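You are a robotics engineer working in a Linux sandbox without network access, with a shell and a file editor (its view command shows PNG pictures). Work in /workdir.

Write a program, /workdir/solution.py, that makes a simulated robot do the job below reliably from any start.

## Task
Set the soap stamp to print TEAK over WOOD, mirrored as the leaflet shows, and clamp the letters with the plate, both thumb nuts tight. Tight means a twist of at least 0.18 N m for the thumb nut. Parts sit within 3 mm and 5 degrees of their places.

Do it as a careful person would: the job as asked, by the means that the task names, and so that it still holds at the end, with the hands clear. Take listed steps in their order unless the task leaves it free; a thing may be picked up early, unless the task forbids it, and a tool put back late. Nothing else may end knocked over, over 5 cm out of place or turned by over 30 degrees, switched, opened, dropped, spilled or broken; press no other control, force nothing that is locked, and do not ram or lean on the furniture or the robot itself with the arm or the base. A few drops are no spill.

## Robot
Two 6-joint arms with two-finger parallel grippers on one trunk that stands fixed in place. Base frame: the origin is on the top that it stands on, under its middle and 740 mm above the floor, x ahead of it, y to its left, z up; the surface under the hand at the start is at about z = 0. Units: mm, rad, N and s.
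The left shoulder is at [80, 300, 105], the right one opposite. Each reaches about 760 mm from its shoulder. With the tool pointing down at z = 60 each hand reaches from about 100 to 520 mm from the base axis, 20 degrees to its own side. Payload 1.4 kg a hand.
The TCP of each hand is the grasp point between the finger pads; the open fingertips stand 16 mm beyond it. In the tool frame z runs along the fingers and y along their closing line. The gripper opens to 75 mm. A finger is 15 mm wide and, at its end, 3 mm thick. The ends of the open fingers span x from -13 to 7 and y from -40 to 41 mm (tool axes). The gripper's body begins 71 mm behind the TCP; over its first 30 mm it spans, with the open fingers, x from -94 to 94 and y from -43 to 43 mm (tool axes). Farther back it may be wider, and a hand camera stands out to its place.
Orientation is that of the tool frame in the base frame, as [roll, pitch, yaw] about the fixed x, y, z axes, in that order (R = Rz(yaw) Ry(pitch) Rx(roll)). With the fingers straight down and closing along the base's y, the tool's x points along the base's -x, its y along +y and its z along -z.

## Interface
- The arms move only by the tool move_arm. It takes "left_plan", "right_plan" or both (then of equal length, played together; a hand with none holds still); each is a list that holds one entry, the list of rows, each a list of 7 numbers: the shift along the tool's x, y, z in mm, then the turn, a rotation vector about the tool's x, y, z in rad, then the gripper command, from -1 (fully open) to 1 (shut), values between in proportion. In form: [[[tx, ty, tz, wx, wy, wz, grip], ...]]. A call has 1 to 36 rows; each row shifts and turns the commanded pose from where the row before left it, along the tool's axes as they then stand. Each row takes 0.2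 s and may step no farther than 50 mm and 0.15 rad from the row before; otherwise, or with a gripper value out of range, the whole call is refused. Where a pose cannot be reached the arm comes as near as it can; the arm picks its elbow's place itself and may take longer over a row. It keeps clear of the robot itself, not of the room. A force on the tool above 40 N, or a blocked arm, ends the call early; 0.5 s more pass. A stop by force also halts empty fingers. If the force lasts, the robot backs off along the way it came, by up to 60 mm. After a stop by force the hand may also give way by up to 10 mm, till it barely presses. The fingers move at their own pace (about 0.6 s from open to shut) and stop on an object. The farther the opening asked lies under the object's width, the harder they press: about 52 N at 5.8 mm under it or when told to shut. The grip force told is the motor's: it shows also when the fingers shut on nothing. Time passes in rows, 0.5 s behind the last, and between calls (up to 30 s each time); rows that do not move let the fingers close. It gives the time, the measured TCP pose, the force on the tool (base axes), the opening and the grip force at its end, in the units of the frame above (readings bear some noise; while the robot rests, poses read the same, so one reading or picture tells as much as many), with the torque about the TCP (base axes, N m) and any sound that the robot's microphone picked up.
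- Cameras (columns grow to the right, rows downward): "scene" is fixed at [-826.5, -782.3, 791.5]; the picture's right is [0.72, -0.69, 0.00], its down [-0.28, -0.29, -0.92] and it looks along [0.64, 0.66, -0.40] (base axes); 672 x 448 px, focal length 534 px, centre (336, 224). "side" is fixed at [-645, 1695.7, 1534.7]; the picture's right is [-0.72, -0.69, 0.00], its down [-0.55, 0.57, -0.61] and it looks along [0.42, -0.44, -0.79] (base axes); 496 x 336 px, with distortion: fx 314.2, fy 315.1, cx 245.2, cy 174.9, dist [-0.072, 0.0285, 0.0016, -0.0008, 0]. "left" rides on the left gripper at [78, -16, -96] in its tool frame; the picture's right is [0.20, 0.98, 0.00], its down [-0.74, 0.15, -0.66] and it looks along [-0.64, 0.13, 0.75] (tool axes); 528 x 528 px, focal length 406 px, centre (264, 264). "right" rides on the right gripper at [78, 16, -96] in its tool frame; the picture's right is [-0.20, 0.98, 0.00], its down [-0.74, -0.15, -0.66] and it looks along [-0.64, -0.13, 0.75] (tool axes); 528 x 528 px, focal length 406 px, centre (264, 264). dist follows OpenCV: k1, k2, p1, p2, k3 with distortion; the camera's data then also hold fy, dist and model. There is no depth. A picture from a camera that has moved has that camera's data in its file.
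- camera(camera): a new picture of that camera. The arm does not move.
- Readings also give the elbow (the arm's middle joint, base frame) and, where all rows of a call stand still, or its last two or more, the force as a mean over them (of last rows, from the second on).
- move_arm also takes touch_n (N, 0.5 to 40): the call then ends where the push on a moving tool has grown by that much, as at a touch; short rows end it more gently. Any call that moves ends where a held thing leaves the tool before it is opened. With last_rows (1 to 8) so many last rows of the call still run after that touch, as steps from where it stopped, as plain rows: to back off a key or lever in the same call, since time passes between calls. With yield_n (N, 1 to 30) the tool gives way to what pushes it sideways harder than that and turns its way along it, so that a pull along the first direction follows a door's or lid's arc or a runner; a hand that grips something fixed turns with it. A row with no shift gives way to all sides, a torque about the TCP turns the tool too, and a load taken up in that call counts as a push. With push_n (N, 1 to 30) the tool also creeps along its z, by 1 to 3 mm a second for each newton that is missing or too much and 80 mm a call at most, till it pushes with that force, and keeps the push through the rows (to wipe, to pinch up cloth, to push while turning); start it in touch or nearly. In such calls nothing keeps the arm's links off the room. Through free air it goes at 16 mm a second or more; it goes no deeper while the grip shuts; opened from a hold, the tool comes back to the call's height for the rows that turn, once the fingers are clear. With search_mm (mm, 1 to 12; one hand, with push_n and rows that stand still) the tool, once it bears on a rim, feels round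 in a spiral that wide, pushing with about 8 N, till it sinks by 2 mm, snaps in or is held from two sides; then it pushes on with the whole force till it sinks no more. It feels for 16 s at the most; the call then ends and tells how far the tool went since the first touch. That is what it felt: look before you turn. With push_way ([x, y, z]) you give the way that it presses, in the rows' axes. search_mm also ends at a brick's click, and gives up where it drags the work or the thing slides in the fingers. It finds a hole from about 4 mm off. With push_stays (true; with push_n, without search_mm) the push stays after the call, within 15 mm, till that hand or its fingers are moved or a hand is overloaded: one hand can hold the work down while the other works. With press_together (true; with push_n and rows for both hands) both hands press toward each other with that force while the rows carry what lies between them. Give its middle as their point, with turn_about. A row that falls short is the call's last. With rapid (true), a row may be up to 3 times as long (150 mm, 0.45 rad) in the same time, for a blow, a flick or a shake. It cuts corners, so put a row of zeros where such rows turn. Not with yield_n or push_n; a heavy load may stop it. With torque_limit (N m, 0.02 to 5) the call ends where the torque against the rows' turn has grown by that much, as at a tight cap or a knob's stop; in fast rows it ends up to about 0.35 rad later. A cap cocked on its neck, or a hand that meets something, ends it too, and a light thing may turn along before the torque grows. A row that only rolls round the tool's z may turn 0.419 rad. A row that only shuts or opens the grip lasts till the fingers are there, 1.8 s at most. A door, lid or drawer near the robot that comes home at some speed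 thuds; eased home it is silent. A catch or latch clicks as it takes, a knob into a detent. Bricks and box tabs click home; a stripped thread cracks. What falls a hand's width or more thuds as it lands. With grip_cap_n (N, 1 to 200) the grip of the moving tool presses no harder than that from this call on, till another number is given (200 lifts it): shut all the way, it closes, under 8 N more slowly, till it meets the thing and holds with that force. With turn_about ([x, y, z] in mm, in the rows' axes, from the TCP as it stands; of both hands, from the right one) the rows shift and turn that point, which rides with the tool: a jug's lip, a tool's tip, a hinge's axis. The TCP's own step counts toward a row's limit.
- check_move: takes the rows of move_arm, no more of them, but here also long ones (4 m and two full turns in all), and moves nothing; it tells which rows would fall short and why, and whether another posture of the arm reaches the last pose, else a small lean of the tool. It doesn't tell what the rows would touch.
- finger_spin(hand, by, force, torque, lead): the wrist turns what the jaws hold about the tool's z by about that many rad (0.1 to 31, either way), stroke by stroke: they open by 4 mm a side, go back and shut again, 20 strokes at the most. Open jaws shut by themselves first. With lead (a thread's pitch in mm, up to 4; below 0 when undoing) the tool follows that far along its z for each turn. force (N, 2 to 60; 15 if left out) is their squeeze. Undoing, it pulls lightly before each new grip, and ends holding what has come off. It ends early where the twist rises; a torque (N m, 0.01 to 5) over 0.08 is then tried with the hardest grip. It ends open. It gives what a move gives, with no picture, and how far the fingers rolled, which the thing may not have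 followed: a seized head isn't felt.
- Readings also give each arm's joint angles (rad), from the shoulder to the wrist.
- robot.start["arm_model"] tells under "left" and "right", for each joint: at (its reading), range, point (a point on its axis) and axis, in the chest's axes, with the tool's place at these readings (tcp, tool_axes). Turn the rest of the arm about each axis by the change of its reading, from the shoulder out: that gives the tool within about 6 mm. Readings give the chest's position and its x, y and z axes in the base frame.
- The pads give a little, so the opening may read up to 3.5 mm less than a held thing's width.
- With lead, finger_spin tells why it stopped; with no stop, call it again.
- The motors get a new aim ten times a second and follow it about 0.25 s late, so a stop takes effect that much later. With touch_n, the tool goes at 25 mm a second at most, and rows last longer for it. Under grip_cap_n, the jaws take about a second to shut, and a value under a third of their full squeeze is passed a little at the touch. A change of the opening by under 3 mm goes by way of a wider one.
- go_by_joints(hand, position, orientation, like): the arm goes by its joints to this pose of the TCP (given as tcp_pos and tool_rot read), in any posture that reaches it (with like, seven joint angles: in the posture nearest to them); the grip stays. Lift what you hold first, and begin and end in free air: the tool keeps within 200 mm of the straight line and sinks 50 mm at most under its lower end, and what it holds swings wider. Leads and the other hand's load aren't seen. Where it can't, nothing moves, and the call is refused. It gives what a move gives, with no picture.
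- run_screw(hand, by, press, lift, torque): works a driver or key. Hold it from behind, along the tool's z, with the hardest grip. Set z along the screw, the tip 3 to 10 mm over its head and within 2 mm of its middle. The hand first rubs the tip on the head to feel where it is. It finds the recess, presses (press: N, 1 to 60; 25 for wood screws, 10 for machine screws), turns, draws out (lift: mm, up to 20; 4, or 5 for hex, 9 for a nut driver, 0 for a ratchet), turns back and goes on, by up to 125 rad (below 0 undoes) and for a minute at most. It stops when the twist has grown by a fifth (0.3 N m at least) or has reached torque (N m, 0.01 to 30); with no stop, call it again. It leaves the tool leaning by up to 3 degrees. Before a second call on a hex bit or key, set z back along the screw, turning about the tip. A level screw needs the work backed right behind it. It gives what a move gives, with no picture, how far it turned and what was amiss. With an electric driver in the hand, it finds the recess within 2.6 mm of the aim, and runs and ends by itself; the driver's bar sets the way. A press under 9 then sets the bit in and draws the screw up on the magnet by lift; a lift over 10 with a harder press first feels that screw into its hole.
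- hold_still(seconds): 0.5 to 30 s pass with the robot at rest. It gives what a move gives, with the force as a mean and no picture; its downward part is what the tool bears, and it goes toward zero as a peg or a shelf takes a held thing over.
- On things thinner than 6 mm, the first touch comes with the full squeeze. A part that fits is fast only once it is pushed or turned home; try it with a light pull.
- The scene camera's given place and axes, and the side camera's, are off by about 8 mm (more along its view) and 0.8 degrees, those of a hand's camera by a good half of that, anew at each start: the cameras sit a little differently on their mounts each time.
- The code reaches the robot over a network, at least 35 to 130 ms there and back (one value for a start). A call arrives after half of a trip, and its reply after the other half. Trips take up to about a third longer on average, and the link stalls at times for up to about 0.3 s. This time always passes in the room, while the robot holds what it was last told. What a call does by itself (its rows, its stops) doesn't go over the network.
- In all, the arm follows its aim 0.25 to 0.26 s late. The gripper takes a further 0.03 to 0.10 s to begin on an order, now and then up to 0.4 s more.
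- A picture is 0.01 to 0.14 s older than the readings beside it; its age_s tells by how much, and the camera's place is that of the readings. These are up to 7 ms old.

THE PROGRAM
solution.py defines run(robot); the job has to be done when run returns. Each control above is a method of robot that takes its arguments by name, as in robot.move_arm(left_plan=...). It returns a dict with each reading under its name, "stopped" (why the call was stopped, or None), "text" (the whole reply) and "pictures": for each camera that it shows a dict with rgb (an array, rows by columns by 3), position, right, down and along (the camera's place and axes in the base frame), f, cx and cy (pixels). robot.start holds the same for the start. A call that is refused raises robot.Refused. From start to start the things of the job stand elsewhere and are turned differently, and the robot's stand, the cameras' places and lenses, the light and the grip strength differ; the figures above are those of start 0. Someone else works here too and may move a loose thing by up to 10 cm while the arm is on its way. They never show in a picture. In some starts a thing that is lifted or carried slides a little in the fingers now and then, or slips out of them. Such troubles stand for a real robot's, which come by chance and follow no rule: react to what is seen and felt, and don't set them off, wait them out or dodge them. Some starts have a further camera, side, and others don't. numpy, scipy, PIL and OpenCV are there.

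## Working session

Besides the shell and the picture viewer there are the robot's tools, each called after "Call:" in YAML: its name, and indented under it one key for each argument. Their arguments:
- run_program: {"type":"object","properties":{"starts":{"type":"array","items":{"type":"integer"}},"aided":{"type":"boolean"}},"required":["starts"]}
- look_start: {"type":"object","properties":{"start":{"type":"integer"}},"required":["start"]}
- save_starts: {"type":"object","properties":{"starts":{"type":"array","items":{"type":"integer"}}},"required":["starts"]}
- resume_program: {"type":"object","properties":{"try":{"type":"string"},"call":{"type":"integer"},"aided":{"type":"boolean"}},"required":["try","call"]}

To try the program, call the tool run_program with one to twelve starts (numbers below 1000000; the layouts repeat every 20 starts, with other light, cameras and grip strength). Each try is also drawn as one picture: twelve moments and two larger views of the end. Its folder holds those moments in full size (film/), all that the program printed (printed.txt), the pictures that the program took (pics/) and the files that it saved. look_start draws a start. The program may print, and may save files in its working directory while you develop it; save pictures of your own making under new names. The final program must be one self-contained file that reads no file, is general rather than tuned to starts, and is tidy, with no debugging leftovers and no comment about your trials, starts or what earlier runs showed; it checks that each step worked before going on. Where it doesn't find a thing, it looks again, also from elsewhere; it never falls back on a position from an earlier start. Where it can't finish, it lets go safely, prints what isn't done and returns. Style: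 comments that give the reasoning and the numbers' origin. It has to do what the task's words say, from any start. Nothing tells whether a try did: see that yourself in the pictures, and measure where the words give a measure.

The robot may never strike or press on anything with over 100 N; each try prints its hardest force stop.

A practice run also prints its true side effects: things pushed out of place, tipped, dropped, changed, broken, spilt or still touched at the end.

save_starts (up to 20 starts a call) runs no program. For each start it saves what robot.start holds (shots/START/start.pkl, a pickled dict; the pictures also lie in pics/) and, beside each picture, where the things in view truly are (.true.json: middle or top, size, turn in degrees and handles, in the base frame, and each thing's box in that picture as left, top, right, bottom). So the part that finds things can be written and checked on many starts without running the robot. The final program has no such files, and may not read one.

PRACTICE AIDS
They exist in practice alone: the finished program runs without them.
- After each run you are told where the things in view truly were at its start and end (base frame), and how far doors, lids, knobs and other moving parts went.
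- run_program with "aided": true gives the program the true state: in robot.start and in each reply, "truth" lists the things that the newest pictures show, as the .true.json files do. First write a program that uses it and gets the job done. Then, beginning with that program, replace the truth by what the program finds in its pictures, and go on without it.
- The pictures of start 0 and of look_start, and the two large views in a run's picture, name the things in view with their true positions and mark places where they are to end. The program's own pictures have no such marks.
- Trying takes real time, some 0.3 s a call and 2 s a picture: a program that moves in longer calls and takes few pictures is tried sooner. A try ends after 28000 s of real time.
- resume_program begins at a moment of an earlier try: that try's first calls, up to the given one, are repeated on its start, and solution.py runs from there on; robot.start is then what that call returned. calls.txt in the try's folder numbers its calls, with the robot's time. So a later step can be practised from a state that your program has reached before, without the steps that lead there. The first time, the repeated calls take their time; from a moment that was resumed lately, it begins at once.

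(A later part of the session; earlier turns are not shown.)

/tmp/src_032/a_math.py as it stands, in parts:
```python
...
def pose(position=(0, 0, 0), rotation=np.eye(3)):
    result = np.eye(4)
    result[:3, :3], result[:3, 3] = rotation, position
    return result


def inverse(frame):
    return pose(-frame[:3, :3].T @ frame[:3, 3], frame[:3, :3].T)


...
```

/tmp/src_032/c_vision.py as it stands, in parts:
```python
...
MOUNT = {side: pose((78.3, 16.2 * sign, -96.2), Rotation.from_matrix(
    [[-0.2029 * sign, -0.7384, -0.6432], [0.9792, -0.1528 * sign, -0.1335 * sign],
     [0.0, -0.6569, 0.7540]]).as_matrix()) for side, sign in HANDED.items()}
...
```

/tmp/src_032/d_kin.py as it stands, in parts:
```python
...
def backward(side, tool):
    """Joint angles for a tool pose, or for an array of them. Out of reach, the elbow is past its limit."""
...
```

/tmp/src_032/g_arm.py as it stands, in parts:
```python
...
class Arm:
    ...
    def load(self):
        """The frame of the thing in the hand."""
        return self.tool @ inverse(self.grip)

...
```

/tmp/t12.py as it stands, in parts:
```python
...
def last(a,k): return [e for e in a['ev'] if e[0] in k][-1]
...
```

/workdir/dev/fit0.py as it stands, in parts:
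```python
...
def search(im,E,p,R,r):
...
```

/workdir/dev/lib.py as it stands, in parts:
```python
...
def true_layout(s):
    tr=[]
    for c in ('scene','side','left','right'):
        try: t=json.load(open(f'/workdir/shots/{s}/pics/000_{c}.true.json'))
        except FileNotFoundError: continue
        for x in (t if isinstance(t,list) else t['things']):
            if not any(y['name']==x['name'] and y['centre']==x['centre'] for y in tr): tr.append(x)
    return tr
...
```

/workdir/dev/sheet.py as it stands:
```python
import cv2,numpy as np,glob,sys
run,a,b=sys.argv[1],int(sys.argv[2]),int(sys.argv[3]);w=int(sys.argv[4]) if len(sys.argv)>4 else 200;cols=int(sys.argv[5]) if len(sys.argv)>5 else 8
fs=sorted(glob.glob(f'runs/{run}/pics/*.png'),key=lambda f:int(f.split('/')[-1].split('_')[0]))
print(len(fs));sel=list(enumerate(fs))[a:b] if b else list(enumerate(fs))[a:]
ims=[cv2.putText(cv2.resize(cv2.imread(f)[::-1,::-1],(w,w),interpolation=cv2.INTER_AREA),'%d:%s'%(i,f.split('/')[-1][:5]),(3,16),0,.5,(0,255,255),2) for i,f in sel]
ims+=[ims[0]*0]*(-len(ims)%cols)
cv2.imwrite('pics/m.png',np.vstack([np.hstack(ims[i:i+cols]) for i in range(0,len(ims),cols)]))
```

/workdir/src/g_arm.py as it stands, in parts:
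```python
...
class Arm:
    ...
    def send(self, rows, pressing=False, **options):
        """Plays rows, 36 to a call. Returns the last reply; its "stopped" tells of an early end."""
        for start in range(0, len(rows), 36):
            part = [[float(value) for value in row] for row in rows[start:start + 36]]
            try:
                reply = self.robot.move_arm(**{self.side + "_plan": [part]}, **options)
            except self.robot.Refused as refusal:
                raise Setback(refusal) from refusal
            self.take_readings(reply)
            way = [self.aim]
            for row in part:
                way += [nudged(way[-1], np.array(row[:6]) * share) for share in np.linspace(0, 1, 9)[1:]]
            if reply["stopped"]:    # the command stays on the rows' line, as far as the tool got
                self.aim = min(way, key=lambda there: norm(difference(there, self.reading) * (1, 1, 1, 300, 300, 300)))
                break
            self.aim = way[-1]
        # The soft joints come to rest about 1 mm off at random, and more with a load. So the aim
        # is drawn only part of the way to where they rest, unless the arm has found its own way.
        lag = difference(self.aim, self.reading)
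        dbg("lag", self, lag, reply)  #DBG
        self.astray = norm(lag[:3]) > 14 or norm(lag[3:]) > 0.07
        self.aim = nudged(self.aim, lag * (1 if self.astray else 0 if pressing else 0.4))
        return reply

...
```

View /workdir/pics/ends.png

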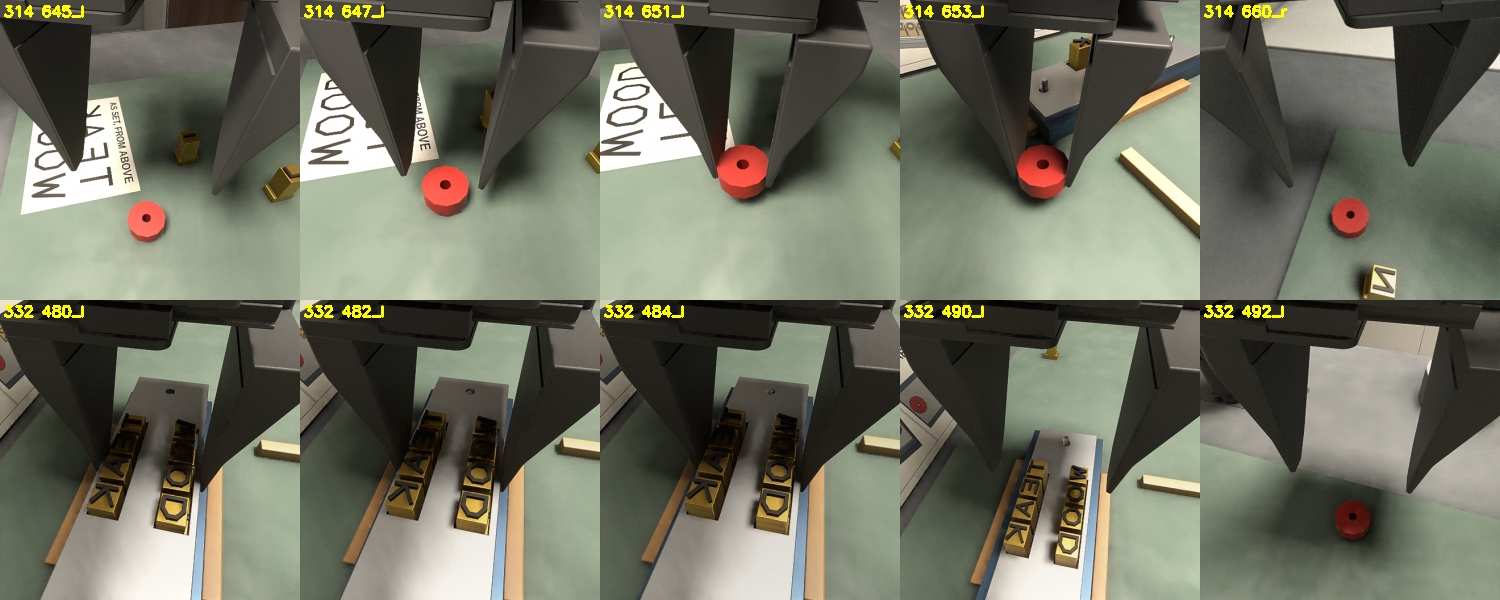

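View /workdir/pics/m.png

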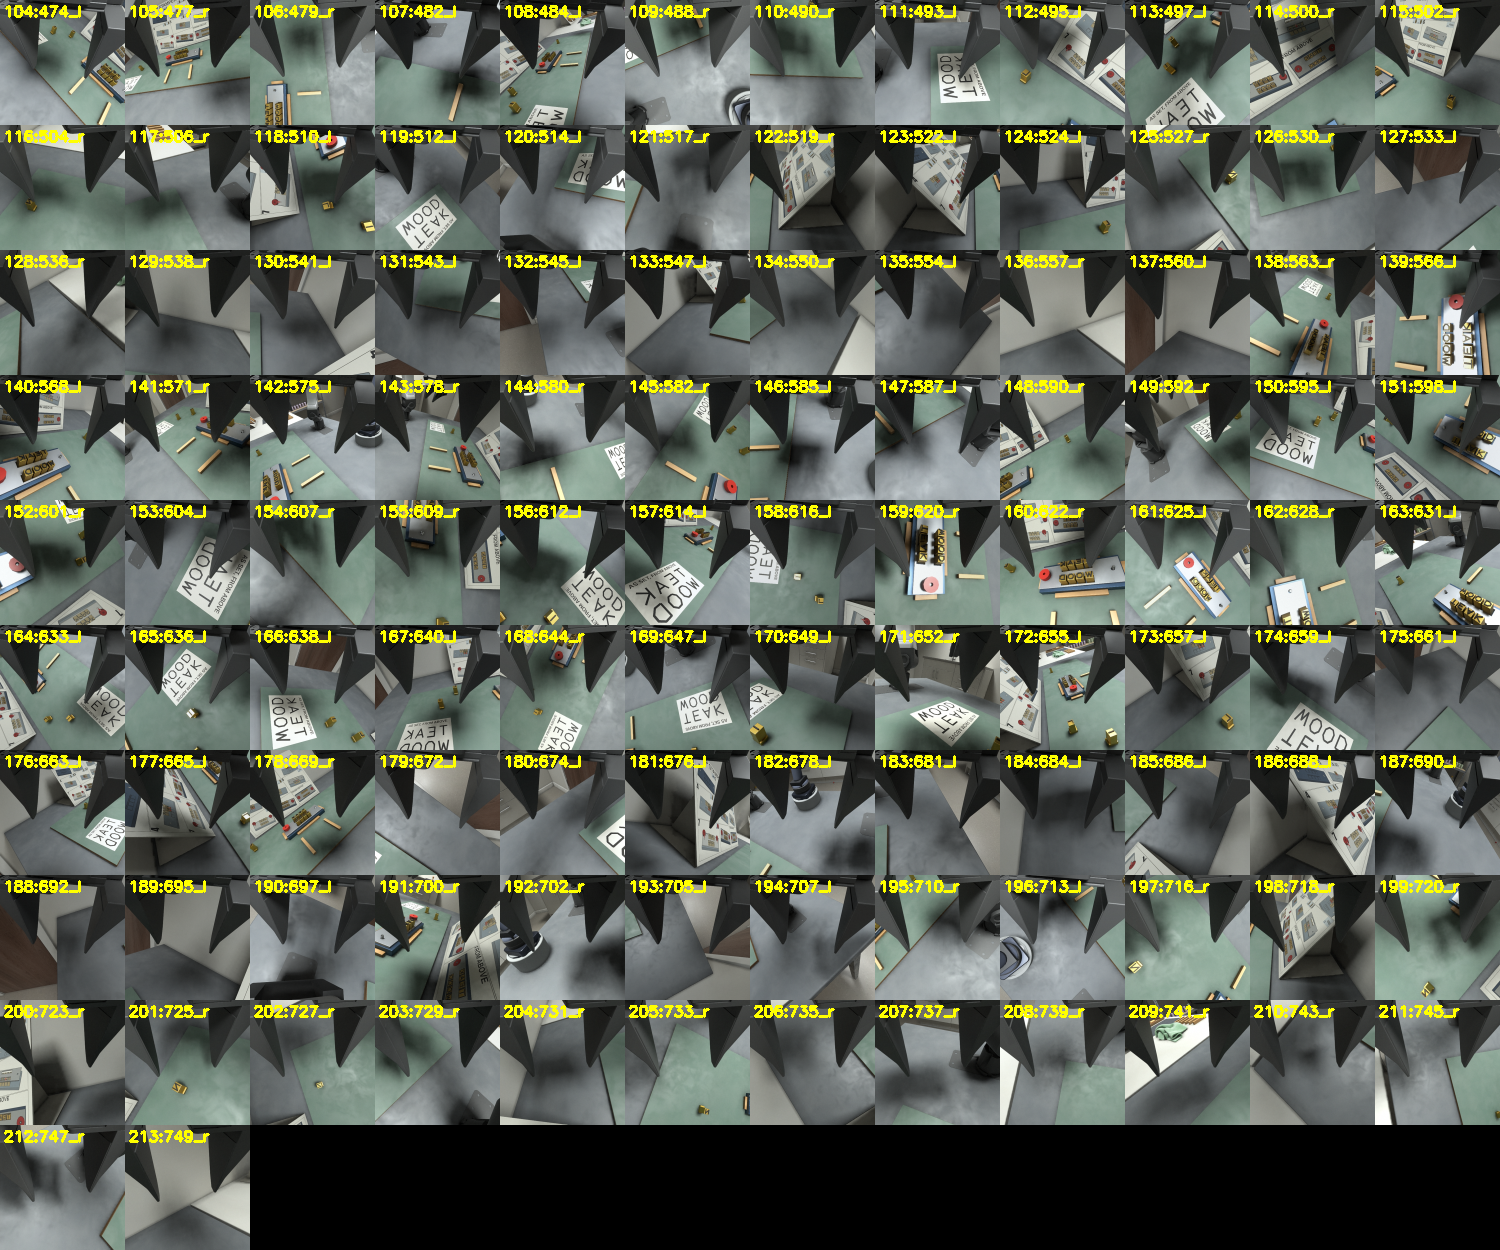

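```bash
cd /workdir; python3 dev/sheet.py 033_start314 -18 -12 300 6; cp pics/m.png pics/ends.png; python3 dev/sheet.py 033_start335 82 106 250 6; awk '$1>=340 && $1<=450' runs/033_start335/calls.txt | tr '\n' ';' | sed 's/move_arm/m/g; s/camera/C/g; s/ s / /g'
```

```text
189
214
340 631.0 m;341 631.0 C;342 636.5 m;343 640.3 m;344 640.4 C;345 643.1 m;346 643.2 C;347 645.5 m;348 646.5 m;349 647.7 m;350 647.8 C;351 655.6 m;352 657.1 m;353 657.1 C;354 658.6 m;355 662.2 m;356 663.8 m;357 665.2 m;358 668.2 m;359 669.2 m;360 677.0 m;361 678.0 m;362 685.8 m;363 686.9 m;364 694.7 m;365 695.6 m;366 703.5 m;367 704.5 m;368 712.6 m;369 713.6 m;370 721.4 m;371 722.4 m;372 730.3 m;373 731.2 m;374 739.0 m;375 740.4 m;376 748.2 m;377 749.2 m;378 757.0 m;379 758.1 m;380 765.9 m;381 766.9 m;382 774.7 m;383 775.7 m;384 783.5 m;385 784.5 m;386 792.3 m;387 793.4 m;388 801.2 m;389 802.1 m;390 810.0 m;391 811.3 m;392 819.1 m;393 820.1 m;394 826.0 m;395 833.0 m;396 834.8 m;397 836.5 m;398 837.5 m;399 838.9 m;400 846.7 m;401 850.9 m;402 851.0 C;403 853.0 m;404 853.1 C;405 855.6 m;406 856.6 m;407 857.8 m;408 857.9 C;409 860.8 m;410 864.7 m;411 866.1 m;412 866.2 C;413 870.8 m;414 875.2 m;415 876.2 m;416 876.4 C;417 881.9 m;418 888.9 m;419 889.0 C;420 896.7 m;421 903.1 m;422 903.2 C;423 908.5 m;424 908.6 C;425 912.7 m;426 912.8 C;427 917.5 m;428 921.2 m;429 921.3 C;430 926.2 m;431 926.3 C;432 930.3 m;433 937.5 m;434 937.6 C;435 942.2 m;436 942.3 C;437 948.8 m;438 953.8 m;439 954.1 C;440 958.4 m;441 958.5 C;442 962.2 m;443 965.0 m;444 965.1 C;445 969.1 m;446 969.2 C;447 975.0 m;448 975.1 C;449 980.6 m;450 984.6 m;
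```

View /workdir/pics/ends.png

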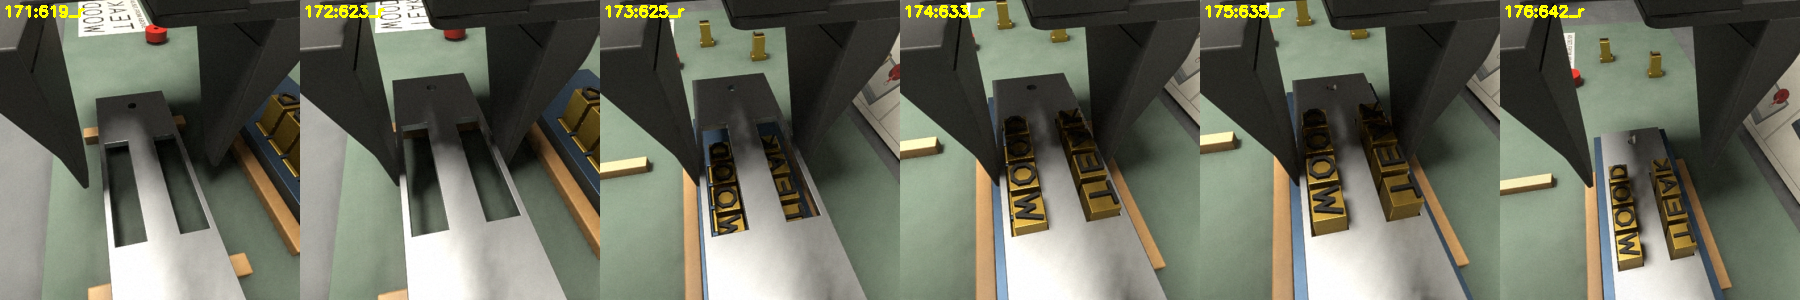

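View /workdir/pics/m.png

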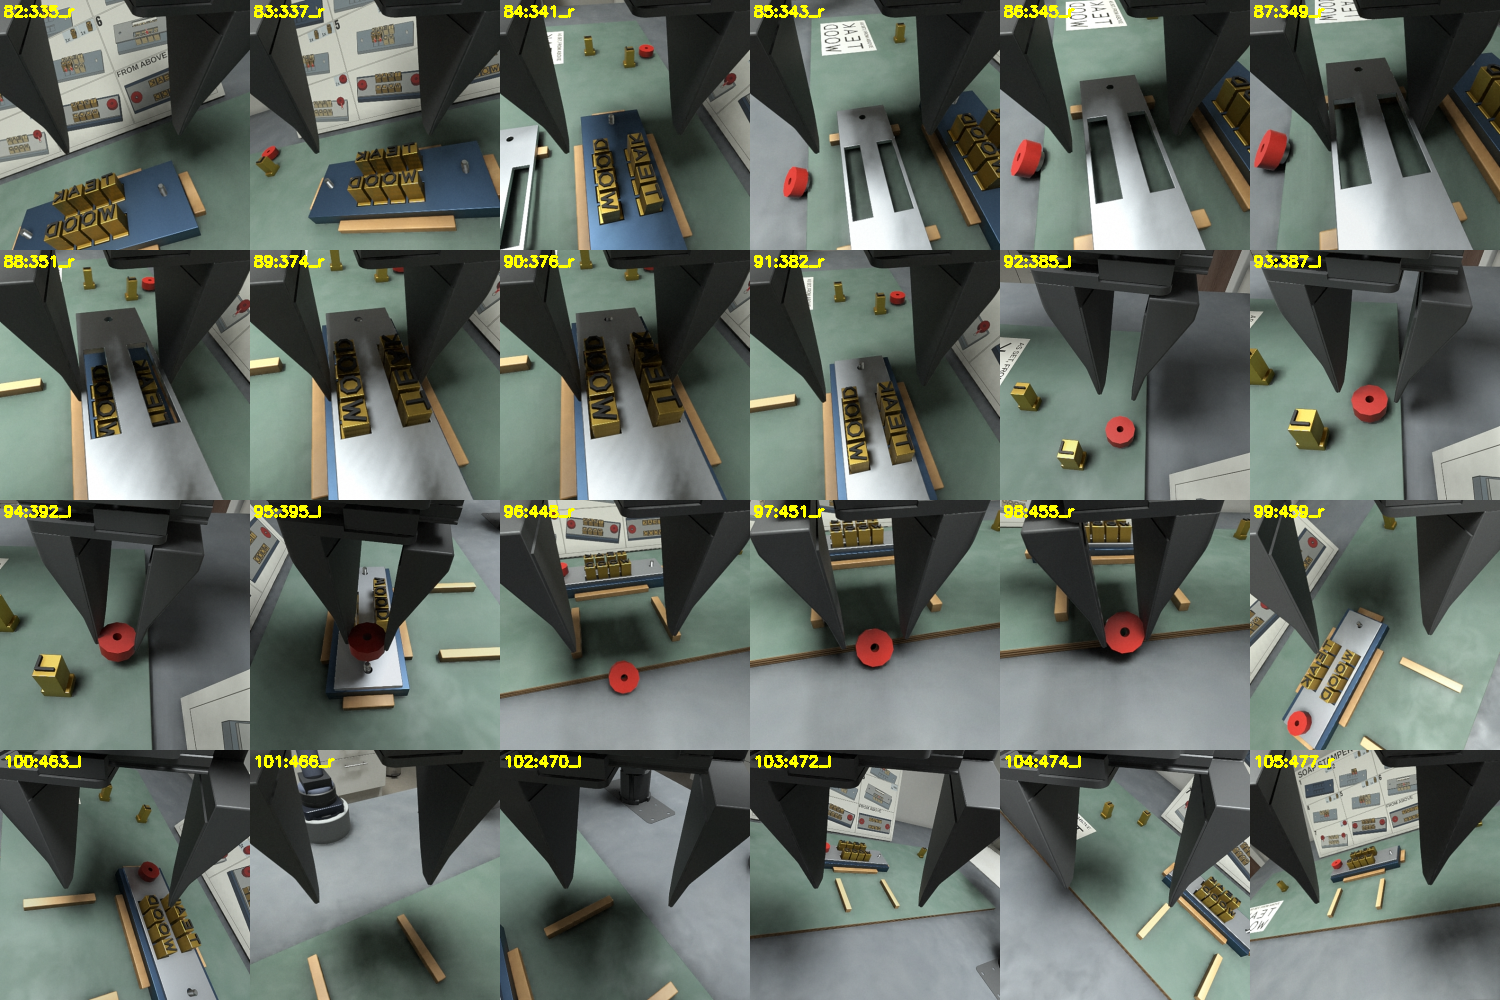

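```bash
cd /workdir; grep -v '#DBG' src/g_arm.py; grep -n "TRAVEL_HEIGHT" src/*.py
```

```text
# ----------------------------------------------------------------------------------------------
# An arm
# ----------------------------------------------------------------------------------------------

TRAVEL_HEIGHT = 72.0        # for the lowest point in the hand: the set letters reach up to 53 mm
PAD = np.array([-1.5, 0.0, 11.0])       # middle of the part of the pads that grips, in the tool's frame
SAFE_MARGIN = 0.035         # rad from a joint's limit; the commanded pose is known to about 0.01

# Where an arm truly is differs from its readings by offsets of the six joints, a nudge of the tool
# and a nudge of the whole arm. Gravity bends the shoulder down and tips the trunk a little.
USUAL_ERRORS = np.r_[0, 0.015, 0, 0, 0, 0, 1.3, 0, -1.5, 0, 0, 0, 0, 0, 0, 0, -0.014, 0]
ERROR_SPREADS = np.r_[[0.025] * 6, [0.8] * 3, [0.003] * 3, 5, 3, 2, 0.005, 0.01, 0.015]


class Setback(Exception):
    """A step went wrong, but can be begun anew."""


class Arm:
    """Poses are true ones, as well as the calibration knows them, unless they are called readings."""

    def __init__(self, robot, side, bench):
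        self.robot, self.side, self.bench = robot, side, bench
        self.errors = USUAL_ERRORS
        self.hand, self.white = inverse(MOUNT[side]), np.ones(3)
        self.order = -1.0                   # the gripper's command
        self.held, self.grip = None, None   # the thing in the hand, and the tool's pose in its frame
        self.first_grip = None              # that pose as the fingers closed
        self.take_readings(robot.start)
        self.aim = self.reading             # the reading that the present command should give
        self.astray = False                 # whether the last move ended far from its aim
        self.open_shot = None               # any picture with the fingers open

    def take_readings(self, reply):
        position, angles = reply[self.side + "_tcp_pos"], reply[self.side + "_tool_rot"]
        self.reading = pose(position, Rotation.from_euler("xyz", angles).as_matrix())
        self.width = reply[self.side + "_width"]
        self.force = np.array(reply[self.side + "_ft_force"])

    def tool_at(self, joints, errors=None):
        errors = self.errors if errors is None else errors
        return nudged(nudged(np.eye(4), errors[12:]) @ forward(self.side, joints + errors[:6]), errors[6:12])

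    def joints_for(self, tools):
        of_tool, of_arm = (inverse(nudged(np.eye(4), nudge)) for nudge in (self.errors[6:12], self.errors[12:]))
        return backward(self.side, of_arm @ tools @ of_tool) - self.errors[:6]

    @property
    def joints(self):
        return backward(self.side, self.reading)

    @property
    def tool(self):
        return self.tool_at(self.joints)

    @property
    def load(self):
        """The frame of the thing in the hand."""
        return self.tool @ inverse(self.grip)

    @property
    def dropped(self):
        return self.held is not None and self.width < 6

    def closed_on(self, width):
        """The pads give: the opening may read up to 3.5 mm less than the width."""
        return -4.5 < self.width - width < 2

    @property
    def slid(self):
        """Whether the thing has moved so far in the fingers that it has to be taken anew."""
        return (norm(apply(self.grip, PAD) - apply(self.first_grip, PAD)) > 5.5
                or norm(difference(self.grip, self.first_grip)[3:]) > 14 * DEG)

    def margin(self, tools):
        joints = self.joints_for(tools)
        return np.minimum(joints - LOWEST, HIGHEST - joints).min(-1)

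    def keeps_off_robot(self, tools):
        """Whether the forearm stays clear of the mast, and the hand of the other arm."""
        other = BASE[self.side][:2] * (1, -1)
        wrists = tools[..., :3, 3] - tools[..., :3, :3] @ WRIST_TO_TCP
        room = np.minimum(*(np.linalg.norm(place[..., :2] - other, axis=-1) for place in (wrists, tools[..., :3, 3])))
        return (room > 220) & (self.joints_for(tools)[..., 0] < 80 * DEG)

    def outline(self, opening=None):
        """The points of the hand and of what it holds, in the tool's frame."""
        points = hand_points(self.width if opening is None else opening)
        if self.held is None:
            return points
        load = apply(inverse(self.grip), np.vstack([self.held.shape.corners, self.held.shape.edges[::5, :3]]))
        return np.vstack([points, np.c_[load, np.zeros(len(load))]])

    # Pictures

    def shoot(self):
        shot = Shot(self.robot.camera(camera=self.side)["pictures"][self.side], self.side, self.width, self.white)
        self.reading = shot.reading @ inverse(MOUNT[self.side])
        self.place_camera(shot)
        return shot

    def place_camera(self, shot):
        shot.hand = self.hand
        shot.joints = backward(self.side, shot.reading @ inverse(MOUNT[self.side]))
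        shot.camera = self.tool_at(shot.joints) @ inverse(self.hand)

    # Moves

    def send(self, rows, pressing=False, **options):
        """Plays rows, 36 to a call. Returns the last reply; its "stopped" tells of an early end."""
        for start in range(0, len(rows), 36):
            part = [[float(value) for value in row] for row in rows[start:start + 36]]
            try:
                reply = self.robot.move_arm(**{self.side + "_plan": [part]}, **options)
            except self.robot.Refused as refusal:
                raise Setback(refusal) from refusal
            self.take_readings(reply)
            way = [self.aim]
            for row in part:
                way += [nudged(way[-1], np.array(row[:6]) * share) for share in np.linspace(0, 1, 9)[1:]]
            if reply["stopped"]:    # the command stays on the rows' line, as far as the tool got
                self.aim = min(way, key=lambda there: norm(difference(there, self.reading) * (1, 1, 1, 300, 300, 300)))
                break
            self.aim = way[-1]
        # The soft joints come to rest about 1 mm off at random, and more with a load. So the aim
        # is drawn only part of the way to where they rest, unless the arm has found its own way.
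        lag = difference(self.aim, self.reading)
        self.astray = norm(lag[:3]) > 14 or norm(lag[3:]) > 0.07
        self.aim = nudged(self.aim, lag * (1 if self.astray else 0 if pressing else 0.4))
        return reply

    def rows_through(self, readings, pace):
        """Rows from the commanded pose through these poses, slower at both ends. Pace is in mm a row."""
        poses = [self.aim, *readings]
        steps = [difference(a, b) for a, b in zip(poses, poses[1:])]
        lengths = np.r_[0, np.cumsum([max(norm(s[:3]), 300 * norm(s[3:]), 1e-6) for s in steps])]
        marks = [0.0]
        while marks[-1] < lengths[-1]:
            marks.append(marks[-1] + min(pace, 6 + 0.7 * marks[-1], 4 + 0.45 * (lengths[-1] - marks[-1])))
        rows, here = [], self.aim
        for mark in np.array(marks[1:]) * lengths[-1] / marks[-1]:
            i = min(np.searchsorted(lengths, mark, side="right"), len(steps)) - 1
            there = nudged(poses[i], steps[i] * (mark - lengths[i]) / (lengths[i + 1] - lengths[i]))
            rows.append([*difference(here, there), self.order])
            here = there
        return rows

    def glide(self, *tools, pace=12.0, **options):
        """A short move in straight lines. Returns whether it ended at a limit of the torque."""
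        if self.margin(np.array(tools)).min() < 0:
            raise Setback("that pose is out of reach")
        rows = self.rows_through([forward(self.side, self.joints_for(tool)) for tool in tools], pace)
        stopped = self.send(rows + [[0] * 6 + [self.order]], **options)["stopped"]
        if stopped and ("torque_limit" not in options or self.dropped):
            raise Setback(stopped)
        return bool(stopped)

    def lift(self, height):
        points = np.zeros((1, 4))
        way = self.raised(self.joints, points, self.tool[2, 3] + height)
        self.send(self.rows_through([forward(self.side, joints) for joints in way[1:]], 12) + [[0] * 6 + [self.order]])
        if self.dropped:
            raise Setback("it has slipped out of the fingers")

    def relax(self):
        """Takes the command back to where the tool is, so that it presses on nothing."""
        self.glide(self.tool, pace=4, pressing=True)

    def order_opening(self, opening):
        """The fingers go to that opening during the next move."""
        self.order = float(np.clip(1 - opening / (FULL_OPENING / 2), -1, 1))

    def set_opening(self, opening):
        self.order_opening(opening)
        self.send([[0] * 6 + [self.order]], pressing=True)

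    def raised(self, joints, points, height=TRAVEL_HEIGHT):
        """Joint angles step by step up to that height: straight up, or else from the shoulder."""
        way = [joints]
        while len(way) < 40:
            tool = self.tool_at(way[-1])
            lacking = height - clearance(placed(tool, points))
            if lacking < 1:
                break
            higher = shifted(tool, min(lacking, 8) * Z)
            straight = self.margin(higher) > SAFE_MARGIN
            way.append(self.joints_for(higher) if straight else way[-1] - (0, 0.015, 0, 0, 0, 0))
        return way

    def route(self, goal, opening=None):
        """Joint angles up, over and down to the goal that keep off all known things, or None."""
        points, room = self.outline(opening), self.bench.obstacles(self.held)
        # For a short way with a small turn there is no need to go up first.
        far = norm((goal - self.tool)[:2, 3]) > 45 or norm(difference(self.tool, goal)[3:]) > 0.3
        height = TRAVEL_HEIGHT if far else 0
        up, down = self.raised(self.joints, points, height), self.raised(self.joints_for(goal), points, height)[::-1]

        def room_at(joints):
            return room(placed(self.tool_at(joints), points))

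        def drawn_in(joints, radius):
            middle = backward(self.side, pose(BASE[self.side] + (radius, 0, 50), DOWN))
            return np.r_[joints[0], middle[1:5], joints[5]]

        if min(map(room_at, down)) < min(1.0, room_at(down[-1]) - 1):
            return None
        needed = min(10, room_at(up[-1]) - 1, room_at(down[0]) - 1)
        detours = [[]] + [[drawn_in(joints, radius) for joints in ends] for radius in (300, 230, 150)
                          for ends in ([down[0]], [up[-1]], [up[-1], down[0]])]
        for detour in detours:
            corners, over = [up[-1], *detour, down[0]], []
            for a, b in zip(corners, corners[1:]):
                over += [self.raised(joints, points, height)[-1]
                         for joints in np.linspace(a, b, 2 + int(np.abs(b - a).max() / 0.05))[1:]]
            if all(room_at(joints) > needed for joints in over):
                return up[1:] + over + down[1:]
        return None

    def travel(self, goal, opening=None):
        way = self.route(goal, opening) if self.margin(goal) > 0 else None
        if way is None:
            raise Setback("there is no free way")
        rows = self.rows_through([forward(self.side, joints) for joints in way], 42.0 if self.held is None else 30.0)
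        reply = self.send(rows + [[0] * 6 + [self.order]] * 2)
        if reply["stopped"] or self.astray:
            raise Setback(reply["stopped"] or "the arm does not get there")

    def facing(self, azimuth, radius, height):
        """Fingers down, by the readings, at a place round the arm's base. The azimuth counts inwards."""
        swing = turn(HANDED[self.side] * azimuth * DEG * Z)
        reading = pose(BASE[self.side] * (1, 1, 0) + swing @ (radius, 0, height), swing @ DOWN)
        return self.tool_at(backward(self.side, reading))

    def park(self):
        """Out of the other arm's way, and clear of the work and of the wall."""
        room, points = self.bench.obstacles(), hand_points(FULL_OPENING)
        goal = max((self.facing(azimuth, 170, 160) for azimuth in (-40, -20, 0)),
                   key=lambda tool: min(10, room(placed(tool, points))))
        if norm(self.tool[:3, 3] - goal[:3, 3]) > 40:
            self.travel(goal)


src/g_arm.py:5:TRAVEL_HEIGHT = 72.0        # for the lowest point in the hand: the set letters reach up to 53 mm
src/g_arm.py:179:    def raised(self, joints, points, height=TRAVEL_HEIGHT):
src/g_arm.py:197:        height = TRAVEL_HEIGHT if far else 0
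src/h_plan.py:271:                 + np.where(tools[:, 2, 3] > TRAVEL_HEIGHT + 18, 0, np.inf))
```

```bash
cd /workdir; cat > /tmp/nd.py <<'EOF'
import glob,re
n=0
for f in sorted(glob.glob('runs/0[12]*/log.txt')+glob.glob('runs/03*/log.txt')):
    L=open(f).read().split('\n');last=None;ins=None
    for i,l in enumerate(L):
        if 'PLAN' in l: last=l;ins=i
        if 'SETBACK' in l and 'slipped' in l and last and ' red' in last:
            forced=any('FORCED' in x for x in L[ins:i])
            nxt=[x for x in L[i:] if 'PLAN' in x or 'END' in x][:1]
            print(f.split('/')[1],'F' if forced else '',last[:130],'\n      ->',nxt[0][:130] if nxt else None)
EOF
python3 /tmp/nd.py
```

```text
(no output)
```

```bash
cd /workdir; grep -h "PLAN" runs/029*/log.txt runs/027*/log.txt | tail -5 | cut -c1-200; echo; grep -h "SETBACK" runs/0[12]*/log.txt runs/03*/log.txt | sed 's/^\[[^]]*\] *//' | cut -c1-70 | sed 's/[0-9.]\+/N/g' | sort | uniq -c | sort -rn | head -20
```

```text
     76 SETBACK forced drop
     59 SETBACK it is not where it was
     39 SETBACK it does not come to lie well in the hand
     36 SETBACK no hand can take it
     32 SETBACK the fingers did not close on it
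     31 SETBACK it lies otherwise than it seemed to
     24 SETBACK it does not stand right in its pocket
     21 SETBACK there is no free way
     21 SETBACK stopped in row N (right hand): the held thing left the tool; 
     17 SETBACK stopped in row N (left hand): the held thing left the tool; t
     13 SETBACK that pose is out of reach
     12 SETBACK the arm does not get there
     11 SETBACK there is no free spot to set a part down
     11 SETBACK stopped in row N (left hand): the held thing left the tool; th
     11 SETBACK it does not go into its pocket
     10 SETBACK stopped in row N (right hand): the held thing left the tool; t
     10 SETBACK in clearing it is not where it was
      8 SETBACK in clearing it lies otherwise than it seemed to
      7 SETBACK there is no room for the fingers
      6 SETBACK the thing is not seen in the fingersgrep: runs/029*/log.txt: No such file or directory
grep: runs/027*/log.txt: No such file or directory
```

```bash
cd /workdir; ls runs/*/log.txt | cut -c6-8 | uniq -c | tr '\n' ' '; grep -h -i "plan" runs/025*/log.txt | tail -4 | cut -c1-220; cat > /tmp/nd.py <<'EOF'
import glob,re
for f in sorted(glob.glob('runs/*/log.txt')):
    L=open(f).read().split('\n');last=None;ins=None
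    for i,l in enumerate(L):
        if 'PLAN' in l: last=l;ins=i
        if 'SETBACK' in l and ('slipped' in l or 'left the tool' in l) and last and ('red' in last.split() or 'nut' in last.lower()):
            forced=any('FORCED' in x for x in L[ins:i])
            nxt=[x for x in L[i:] if 'PLAN' in x or 'END' in x][:1]
            print(f.split('/')[1],'F' if forced else '',last[:150],'\n      ->',nxt[0][:150] if nxt else None)
EOF
python3 /tmp/nd.py
```

```text
      2 007       2 008       5 009       4 010       1 011       1 012       1 013       1 014       1 015       1 016       8 017       1 018      12 019      12 020      12 021      12 022      12 023      12 024      12 025      12 030      12 031 [c366 p102 t714] PLAN red None 0.00 w4.1 [333. 129.  16.] yaw 17 tilt 0 | true nut d=[-1.4  0.3 -0.8] yaw 171.0 tilt 0
[c368 p103 t720] PLAN red None 0.00 w5.8 [333. 130.  19.] yaw 20 tilt 0 | true nut d=[-1.1  1.8  2.2] yaw 171.0 tilt 0
[c383 p107 t748] PLAN red None 0.00 w2.0 [320.  30.  17.] yaw 15 tilt 0 | true nut d=[-2.   2.1  0. ] yaw 166.0 tilt 0
[c446 p111 t964] PLAN red None 0.00 w0.5 [ 466. -411.   17.] yaw 15 tilt 0 | true nut d=[-6.6 -3.5 -0.4] yaw -26.0 tilt 0
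021_start70  [c144 p52 t272] PLAN red None 0.00 w5.6 [ 391. -256.   23.] yaw 44 tilt 90 | true nut d=[-3.9 -1.   0.3] yaw -135.0 tilt 90 
      -> [c156 p56 t297] PLAN red None 0.00 w3.0 [351.  -1.  17.] yaw 14 tilt 0 | true nut d=[0.7 0.9 0.2] yaw 45.0 tilt 0
021_start78  [c237 p63 t531] PLAN red None 0.00 w5.8 [289.  60.  22.] yaw -0 tilt 90 | true nut d=[-0.8  2.2 -0.7] yaw 1.0 tilt 90 
      -> [c249 p67 t551] PLAN red None 0.00 w3.3 [256. 107.  18.] yaw 5 tilt 23 | true nut d=[ 1.2  2.3 -1.9] yaw -145.0 tilt 24
```

```bash
cd /workdir; python3 dev/sheet.py 033_start335 96 99 528 3; python3 - <<'EOF'
exec(open('/workdir/dev/lib.py').read())
fs=sorted(glob.glob('runs/033_start335/pics/*.json'),key=lambda f:int(f.split('/')[-1].split('_')[0]))
for f in fs[96:100]:
    c=json.load(open(f));R=np.array([c['right'],c['down'],c['along']]).T;side='right' if 'right' in f.split('/')[-1] else 'left'
    T=pose(c['position'],R)@inverse(MOUNT[side]);print(f[-14:],T[:3,3].round(1),'z',T[:3,2].round(2),'y',T[:3,1].round(2),np.degrees(backward(side,T)).round())
print([t for t in true_layout(15) if 'nut' in t['name']])
EOF
```

```text
214
448_right.json [191.5  -4.   93. ] z [ 0.2   0.05 -0.98] y [0.01 1.   0.05] [ 64.   9. 101.  62.  99.  64.]
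451_right.json [197.6  -3.3  47. ] z [ 0.18  0.03 -0.98] y [0.01 1.   0.03] [ 62.  13. 107.  54.  98.  63.]
455_right.json [199.3  -3.7  39.4] z [ 0.18 -0.04 -0.98] y [ 0.03  1.   -0.04] [ 63.  16. 104.  57. 101.  65.]
459_right.json [314.8 -75.9 169.7] z [ 0.13  0.4  -0.91] y [0.71 0.6  0.36] [ 26.  -0. 101.  62.  72.  76.]
[{'name': 'thumb nut', 'centre': [491.0, 218.0, 17.0], 'size': [28.0, 28.0, 16.0], 'yaw': 6.0, 'tilt': 0, 'foot_top_z': [9.0, 25.0], 'box': [385, 232, 392, 240]}, {'name': 'thumb nut', 'centre': [209.0, -18.0, 12.0], 'size': [28.0, 28.0, 16.0], 'yaw': 24.0, 'tilt': 51, 'foot_top_z': [-6.0, 31.0], 'box': [349, 286, 364, 301]}]
```

View /workdir/pics/m.png

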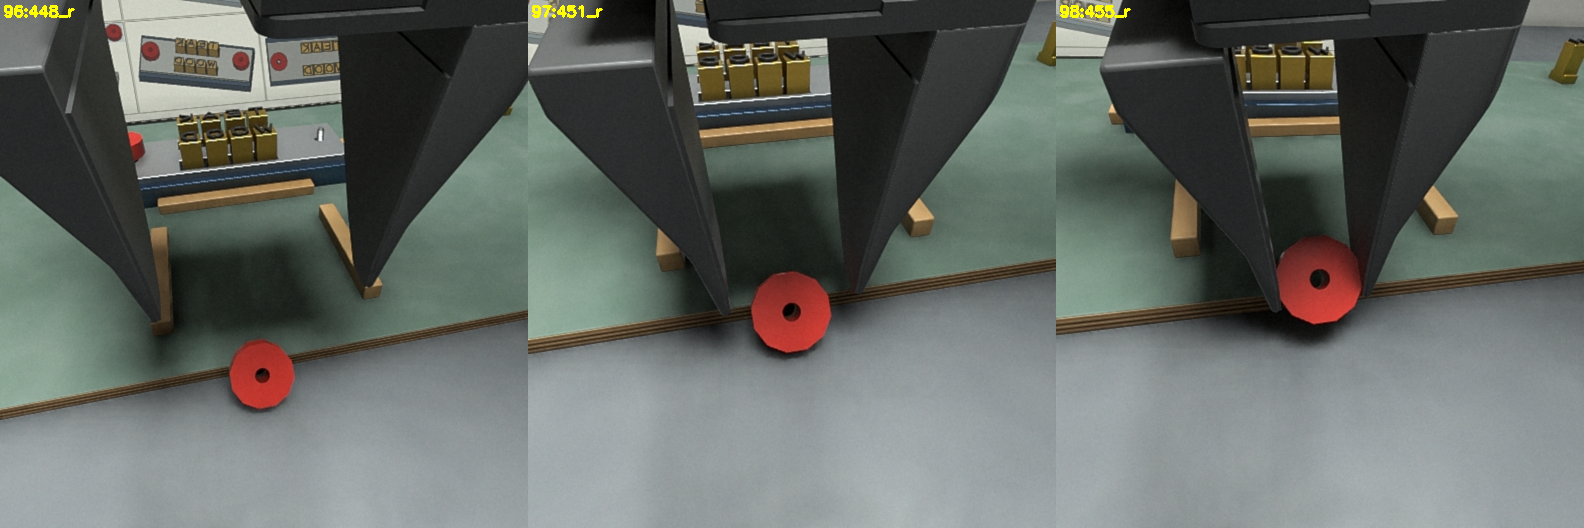

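```bash
cd /workdir; cat > /tmp/nd2.py <<'EOF'
import glob,re,collections
C=collections.Counter();D=collections.Counter();idx=[]
for f in sorted(glob.glob('runs/0[12]*/log.txt')):
    if f<'runs/019': continue
    L=open(f).read().split('\n');last=None;n=0;key=None;drops=[]
    for i,l in enumerate(L):
        if 'PLAN' in l:
            last=l;m=re.search(r'PLAN (\w+).*tilt (\d+) \|',l)
            key=m and (m[1],'tilted' if int(m[2])>12 else 'upright')
        if 'GRIP' in l and key: C[key]+=1;n+=1
        if 'SETBACK' in l and ('slipped' in l or 'left the tool' in l) and key:
            D[key]+=1;drops.append((n,key[0][0]+key[1][0],re.search(r't(\d+)',l)[1]))
    if drops: idx.append((f.split('/')[1][-9:],n,drops))
for k in C: print(k,C[k],D[k])
for x in idx: print(*x)
EOF
python3 /tmp/nd2.py; grep -B8 -A2 "left the tool\|slipped" runs/021_start70/log.txt runs/021_start78/log.txt | cut -c1-230
```

```text
9_start43 0 [(0, 'bu', '487')]
9_start45 0 [(0, 'bu', '323')]
9_start46 0 [(0, 'bu', '283')]
9_start47 0 [(0, 'bu', '394'), (0, 'bu', '454')]
9_start51 0 [(0, 'bu', '185')]
0_start45 0 [(0, 'bu', '122')]
0_start51 0 [(0, 'bu', '431'), (0, 'bt', '545')]
0_start59 0 [(0, 'bu', '129')]
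1_start70 0 [(0, 'rt', '292')]
1_start78 0 [(0, 'rt', '545')]
2_start80 0 [(0, 'bu', '651')]
2_start82 0 [(0, 'bt', '229'), (0, 'su', '586')]
2_start83 0 [(0, 'bu', '249')]
2_start89 0 [(0, 'bu', '492')]
2_start90 0 [(0, 'bu', '348'), (0, 'bu', '581')]
2_start94 0 [(0, 'bu', '524')]
_start105 0 [(0, 'bu', '683')]
_start106 0 [(0, 'bu', '179')]
_start109 0 [(0, 'bu', '265')]
_start119 0 [(0, 'bu', '293')]
_start127 0 [(0, 'bu', '135'), (0, 'bu', '556'), (0, 'bu', '1358'), (0, 'bu', '1601')]
_start138 0 [(0, 'bu', '333')]
_start139 0 [(0, 'bu', '636'), (0, 'bu', '1346')]
_start105 0 [(0, 'bu', '470')]
_start124 0 [(0, 'bu', '259')]
_start141 0 [(0, 'su', '599')]
_start142 0 [(0, 'bu', '134')]
_start149 0 [(0, 'bu', '466'), (0, 'bu', '647'), (0, 'bu', '728')]
5_start94 0 [(0, 'bu', '395'), (0, 'bt', '434')]
runs/021_start70/log.txt-[c144 p52 t272]   take None 0.00 w5.6 [12.47 -0.97 10.68] [-28.64 -89.58  -9.54] | true nut d=[-3.9 -1.   0.3] yaw -135.0 tilt 90
runs/021_start70/log.txt-[c144 p52 t272] SETBACK it lies otherwise than it seemed to
runs/021_start70/log.txt-[c144 p52 t272] PLAN red None 0.00 w5.6 [ 391. -256.   23.] yaw 44 tilt 90 | true nut d=[-3.9 -1.   0.3] yaw -135.0 tilt 90
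runs/021_start70/log.txt-[c144 p52 t272]      right relay 40.0 [0. 0. 0.] grip [ 9.2  2.5 10.5] z [-0.97 -0.26 -0.  ] joints [ 3. 23. 98. 58. 90. 48.] cpu 41
runs/021_start70/log.txt-[c146 p53 t277]   take None 0.00 w5.3 [ 0.76 -1.72  1.12] [-0.44 -0.12  0.  ] | true nut d=[-1.8 -0.5  0.6] yaw -135.0 tilt 90
runs/021_start70/log.txt-[c148 p54 t280]   take None 0.00 w6.0 [ 0.35 -2.19  0.33] [-0.32 -0.09  0.  ] | true nut d=[-2.1  0.3  0. ] yaw -135.0 tilt 90
runs/021_start70/log.txt-[c150 p54 t283]   grip w 26.2 miss [0.01 0.49 1.39] [-0.12  0.06 -0.15] f [ 0.6 -0.2  0.3]
runs/021_start70/log.txt-[c152 p55 t284]   fit hold 1.00 27 [-0.39  0.42  0.43] [ 0.11 -0.48  0.04]
runs/021_start70/log.txt:[c153 p55 t292] move_arm stop: stopped in row 34 (right hand): the held thing left the tool; the commanded pose is now the measured one | stopped in row 34 (right hand): the held thing left the tool; the c
runs/021_start70/log.txt:[c153 p55 t292] SETBACK stopped in row 34 (right hand): the held thing left the tool; the commanded pose is now the measured one
runs/021_start70/log.txt-[c156 p56 t297] PLAN red None 0.00 w3.0 [351.  -1.  17.] yaw 14 tilt 0 | true nut d=[0.7 0.9 0.2] yaw 45.0 tilt 0
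runs/021_start70/log.txt-[c156 p56 t297]      right direct 40.0 [0. 0. 0.] grip [ 0.  0. 23.] z [ 0.  0. -1.] joints [ 51.  42.  67.  69.  90. -38.] cpu 45
--
runs/021_start78/log.txt-[c234 p63 t527]    twist [-0.22  0.46 -0.    0.29 -0.29  2.97] [-0.03  0.06  0.28] [-1.5  0.3  0.2] 26.1
runs/021_start78/log.txt-[c234 p63 t527]    stroke 38.18 True 26.1 [-0.03  0.06  0.28]
runs/021_start78/log.txt-[c237 p63 t531] PLAN red None 0.00 w5.8 [289.  60.  22.] yaw -0 tilt 90 | true nut d=[-0.8  2.2 -0.7] yaw 1.0 tilt 90
runs/021_start78/log.txt-[c237 p63 t531]      left relay 40.0 [0. 0. 0.] grip [-8.9 -2.4 20. ] z [ 0.76  0.2  -0.62] joints [ 34.   2. 129.  27.  59. -47.] cpu 47
runs/021_start78/log.txt-[c239 p64 t536]   take None 0.00 w4.2 [ 0.07 -0.26  0.57] [-0.27 -0.07  0.  ] | true nut d=[-0.5  2.7 -0.7] yaw 1.0 tilt 90
runs/021_start78/log.txt-[c241 p65 t538]   take None 0.00 w4.9 [0.38 0.11 0.1 ] [-0.07 -0.02  0.  ] | true nut d=[-0.8  2.3 -1.1] yaw 1.0 tilt 90
runs/021_start78/log.txt-[c243 p65 t541]   grip w 26.1 miss [0.41 1.13 0.14] [-0.32  0.12 -0.02] f [-0.2  0.5  0.4]
runs/021_start78/log.txt-[c245 p66 t542]   fit hold 0.74 37 [-0.06  0.14 -0.54] [-0.36  0.05 -0.15]
runs/021_start78/log.txt:[c246 p66 t545] move_arm stop: stopped in row 9 (left hand): the held thing left the tool; the commanded pose is now the measured one | stopped in row 9 (left hand): the held thing left the tool; the comma
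runs/021_start78/log.txt:[c246 p66 t545] SETBACK stopped in row 9 (left hand): the held thing left the tool; the commanded pose is now the measured one
runs/021_start78/log.txt-[c249 p67 t551] PLAN red None 0.00 w3.3 [256. 107.  18.] yaw 5 tilt 23 | true nut d=[ 1.2  2.3 -1.9] yaw -145.0 tilt 24
runs/021_start78/log.txt-[c249 p67 t551]      left direct 40.0 [0. 0. 0.] grip [ 0.  0. 23.] z [ 0.  0. -1.] joints [ 60.  25. 103.  68. 108. -34.] cpu 48
```

```bash
cd /workdir; cat > /tmp/nd2.py <<'EOF'
import glob,re,collections
C=collections.Counter();D=collections.Counter();idx=[]
for f in sorted(glob.glob('runs/0[123]*/log.txt')):
    if f<'runs/019': continue
    L=open(f).read().split('\n');last=None;n=0;key=None;drops=[];k=0
    for i,l in enumerate(L):
        if 'PLAN' in l:
            last=l;m=re.search(r'PLAN (\w+).*tilt (\d+) \|',l)
            key=m and (m[1],'tilted' if int(m[2])>12 else 'upright','relay' if 'relay' in L[i+1] else 'direct')
        if '   grip w' in l and key: C[key]+=1;n+=1
        if 'move_arm stop' in l and 'left the tool' in l and key:
            D[key]+=1;drops.append((n,key[0][0]+key[1][0],re.search(r'row (\d+)',l)[1]))
    if drops: idx.append((f.split('/')[1],n,drops))
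for k in sorted(C): print(k,C[k],D[k])
for x in idx: print(*x)
EOF
python3 /tmp/nd2.py
```

```text
('brass', 'tilted', 'relay') 182 5
('brass', 'upright', 'direct') 934 37
('brass', 'upright', 'relay') 399 13
('red', 'tilted', 'direct') 2 0
('red', 'tilted', 'relay') 29 2
('red', 'upright', 'direct') 141 0
('red', 'upright', 'relay') 20 0
('steel', 'tilted', 'direct') 11 0
('steel', 'upright', 'direct') 88 2
019_start43 9 [(9, 'bu', '9')]
019_start45 7 [(7, 'bu', '18')]
019_start46 10 [(5, 'bu', '8')]
019_start47 11 [(8, 'bu', '16'), (10, 'bu', '10')]
019_start51 12 [(3, 'bu', '9')]
020_start45 16 [(1, 'bu', '19')]
020_start51 19 [(9, 'bu', '10'), (12, 'bt', '18')]
020_start59 17 [(1, 'bu', '21')]
021_start70 8 [(6, 'rt', '34')]
021_start78 10 [(9, 'rt', '9')]
022_start80 17 [(11, 'bu', '19')]
022_start82 16 [(3, 'bt', '10'), (12, 'su', '10')]
022_start83 16 [(4, 'bu', '10')]
022_start89 21 [(6, 'bu', '10')]
022_start90 15 [(6, 'bu', '10'), (11, 'bu', '22')]
022_start94 21 [(9, 'bu', '10')]
023_start105 15 [(9, 'bu', '8')]
023_start106 14 [(2, 'bu', '13')]
023_start109 19 [(3, 'bu', '11')]
023_start119 18 [(5, 'bu', '8')]
024_start127 64 [(1, 'bu', '9'), (12, 'bu', '11'), (43, 'bu', '9'), (54, 'bu', '9')]
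024_start138 5 [(4, 'bu', '10')]
024_start139 68 [(13, 'bu', '11'), (39, 'bu', '20')]
025_start105 14 [(9, 'bu', '9')]
025_start124 14 [(4, 'bu', '8')]
025_start141 16 [(12, 'su', '5')]
025_start142 18 [(1, 'bu', '18')]
025_start149 23 [(9, 'bu', '10'), (13, 'bu', '23'), (15, 'bu', '12')]
025_start94 18 [(8, 'bu', '2'), (9, 'bt', '9')]
030_start163 6 [(3, 'bu', '8'), (5, 'bt', '9')]
030_start164 27 [(5, 'bu', '10')]
030_start169 33 [(1, 'bu', '32'), (3, 'bu', '10'), (7, 'bu', '10'), (10, 'bu', '10'), (14, 'bu', '12'), (23, 'bu', '9')]
031_start172 18 [(3, 'bu', '8')]
031_start176 15 [(2, 'bu', '9'), (9, 'bu', '15')]
031_start179 48 [(33, 'bu', '1'), (35, 'bu', '12'), (45, 'bt', '17')]
031_start180 19 [(7, 'bu', '10'), (14, 'bu', '8')]
031_start184 16 [(6, 'bu', '16')]
031_start187 23 [(16, 'bu', '8')]
```

```bash
cd /workdir; md5sum solution.py /tmp/final_032.py
```

```text
7e875d066350a1a885979d65a41f2688  solution.py
7e875d066350a1a885979d65a41f2688  /tmp/final_032.py
```

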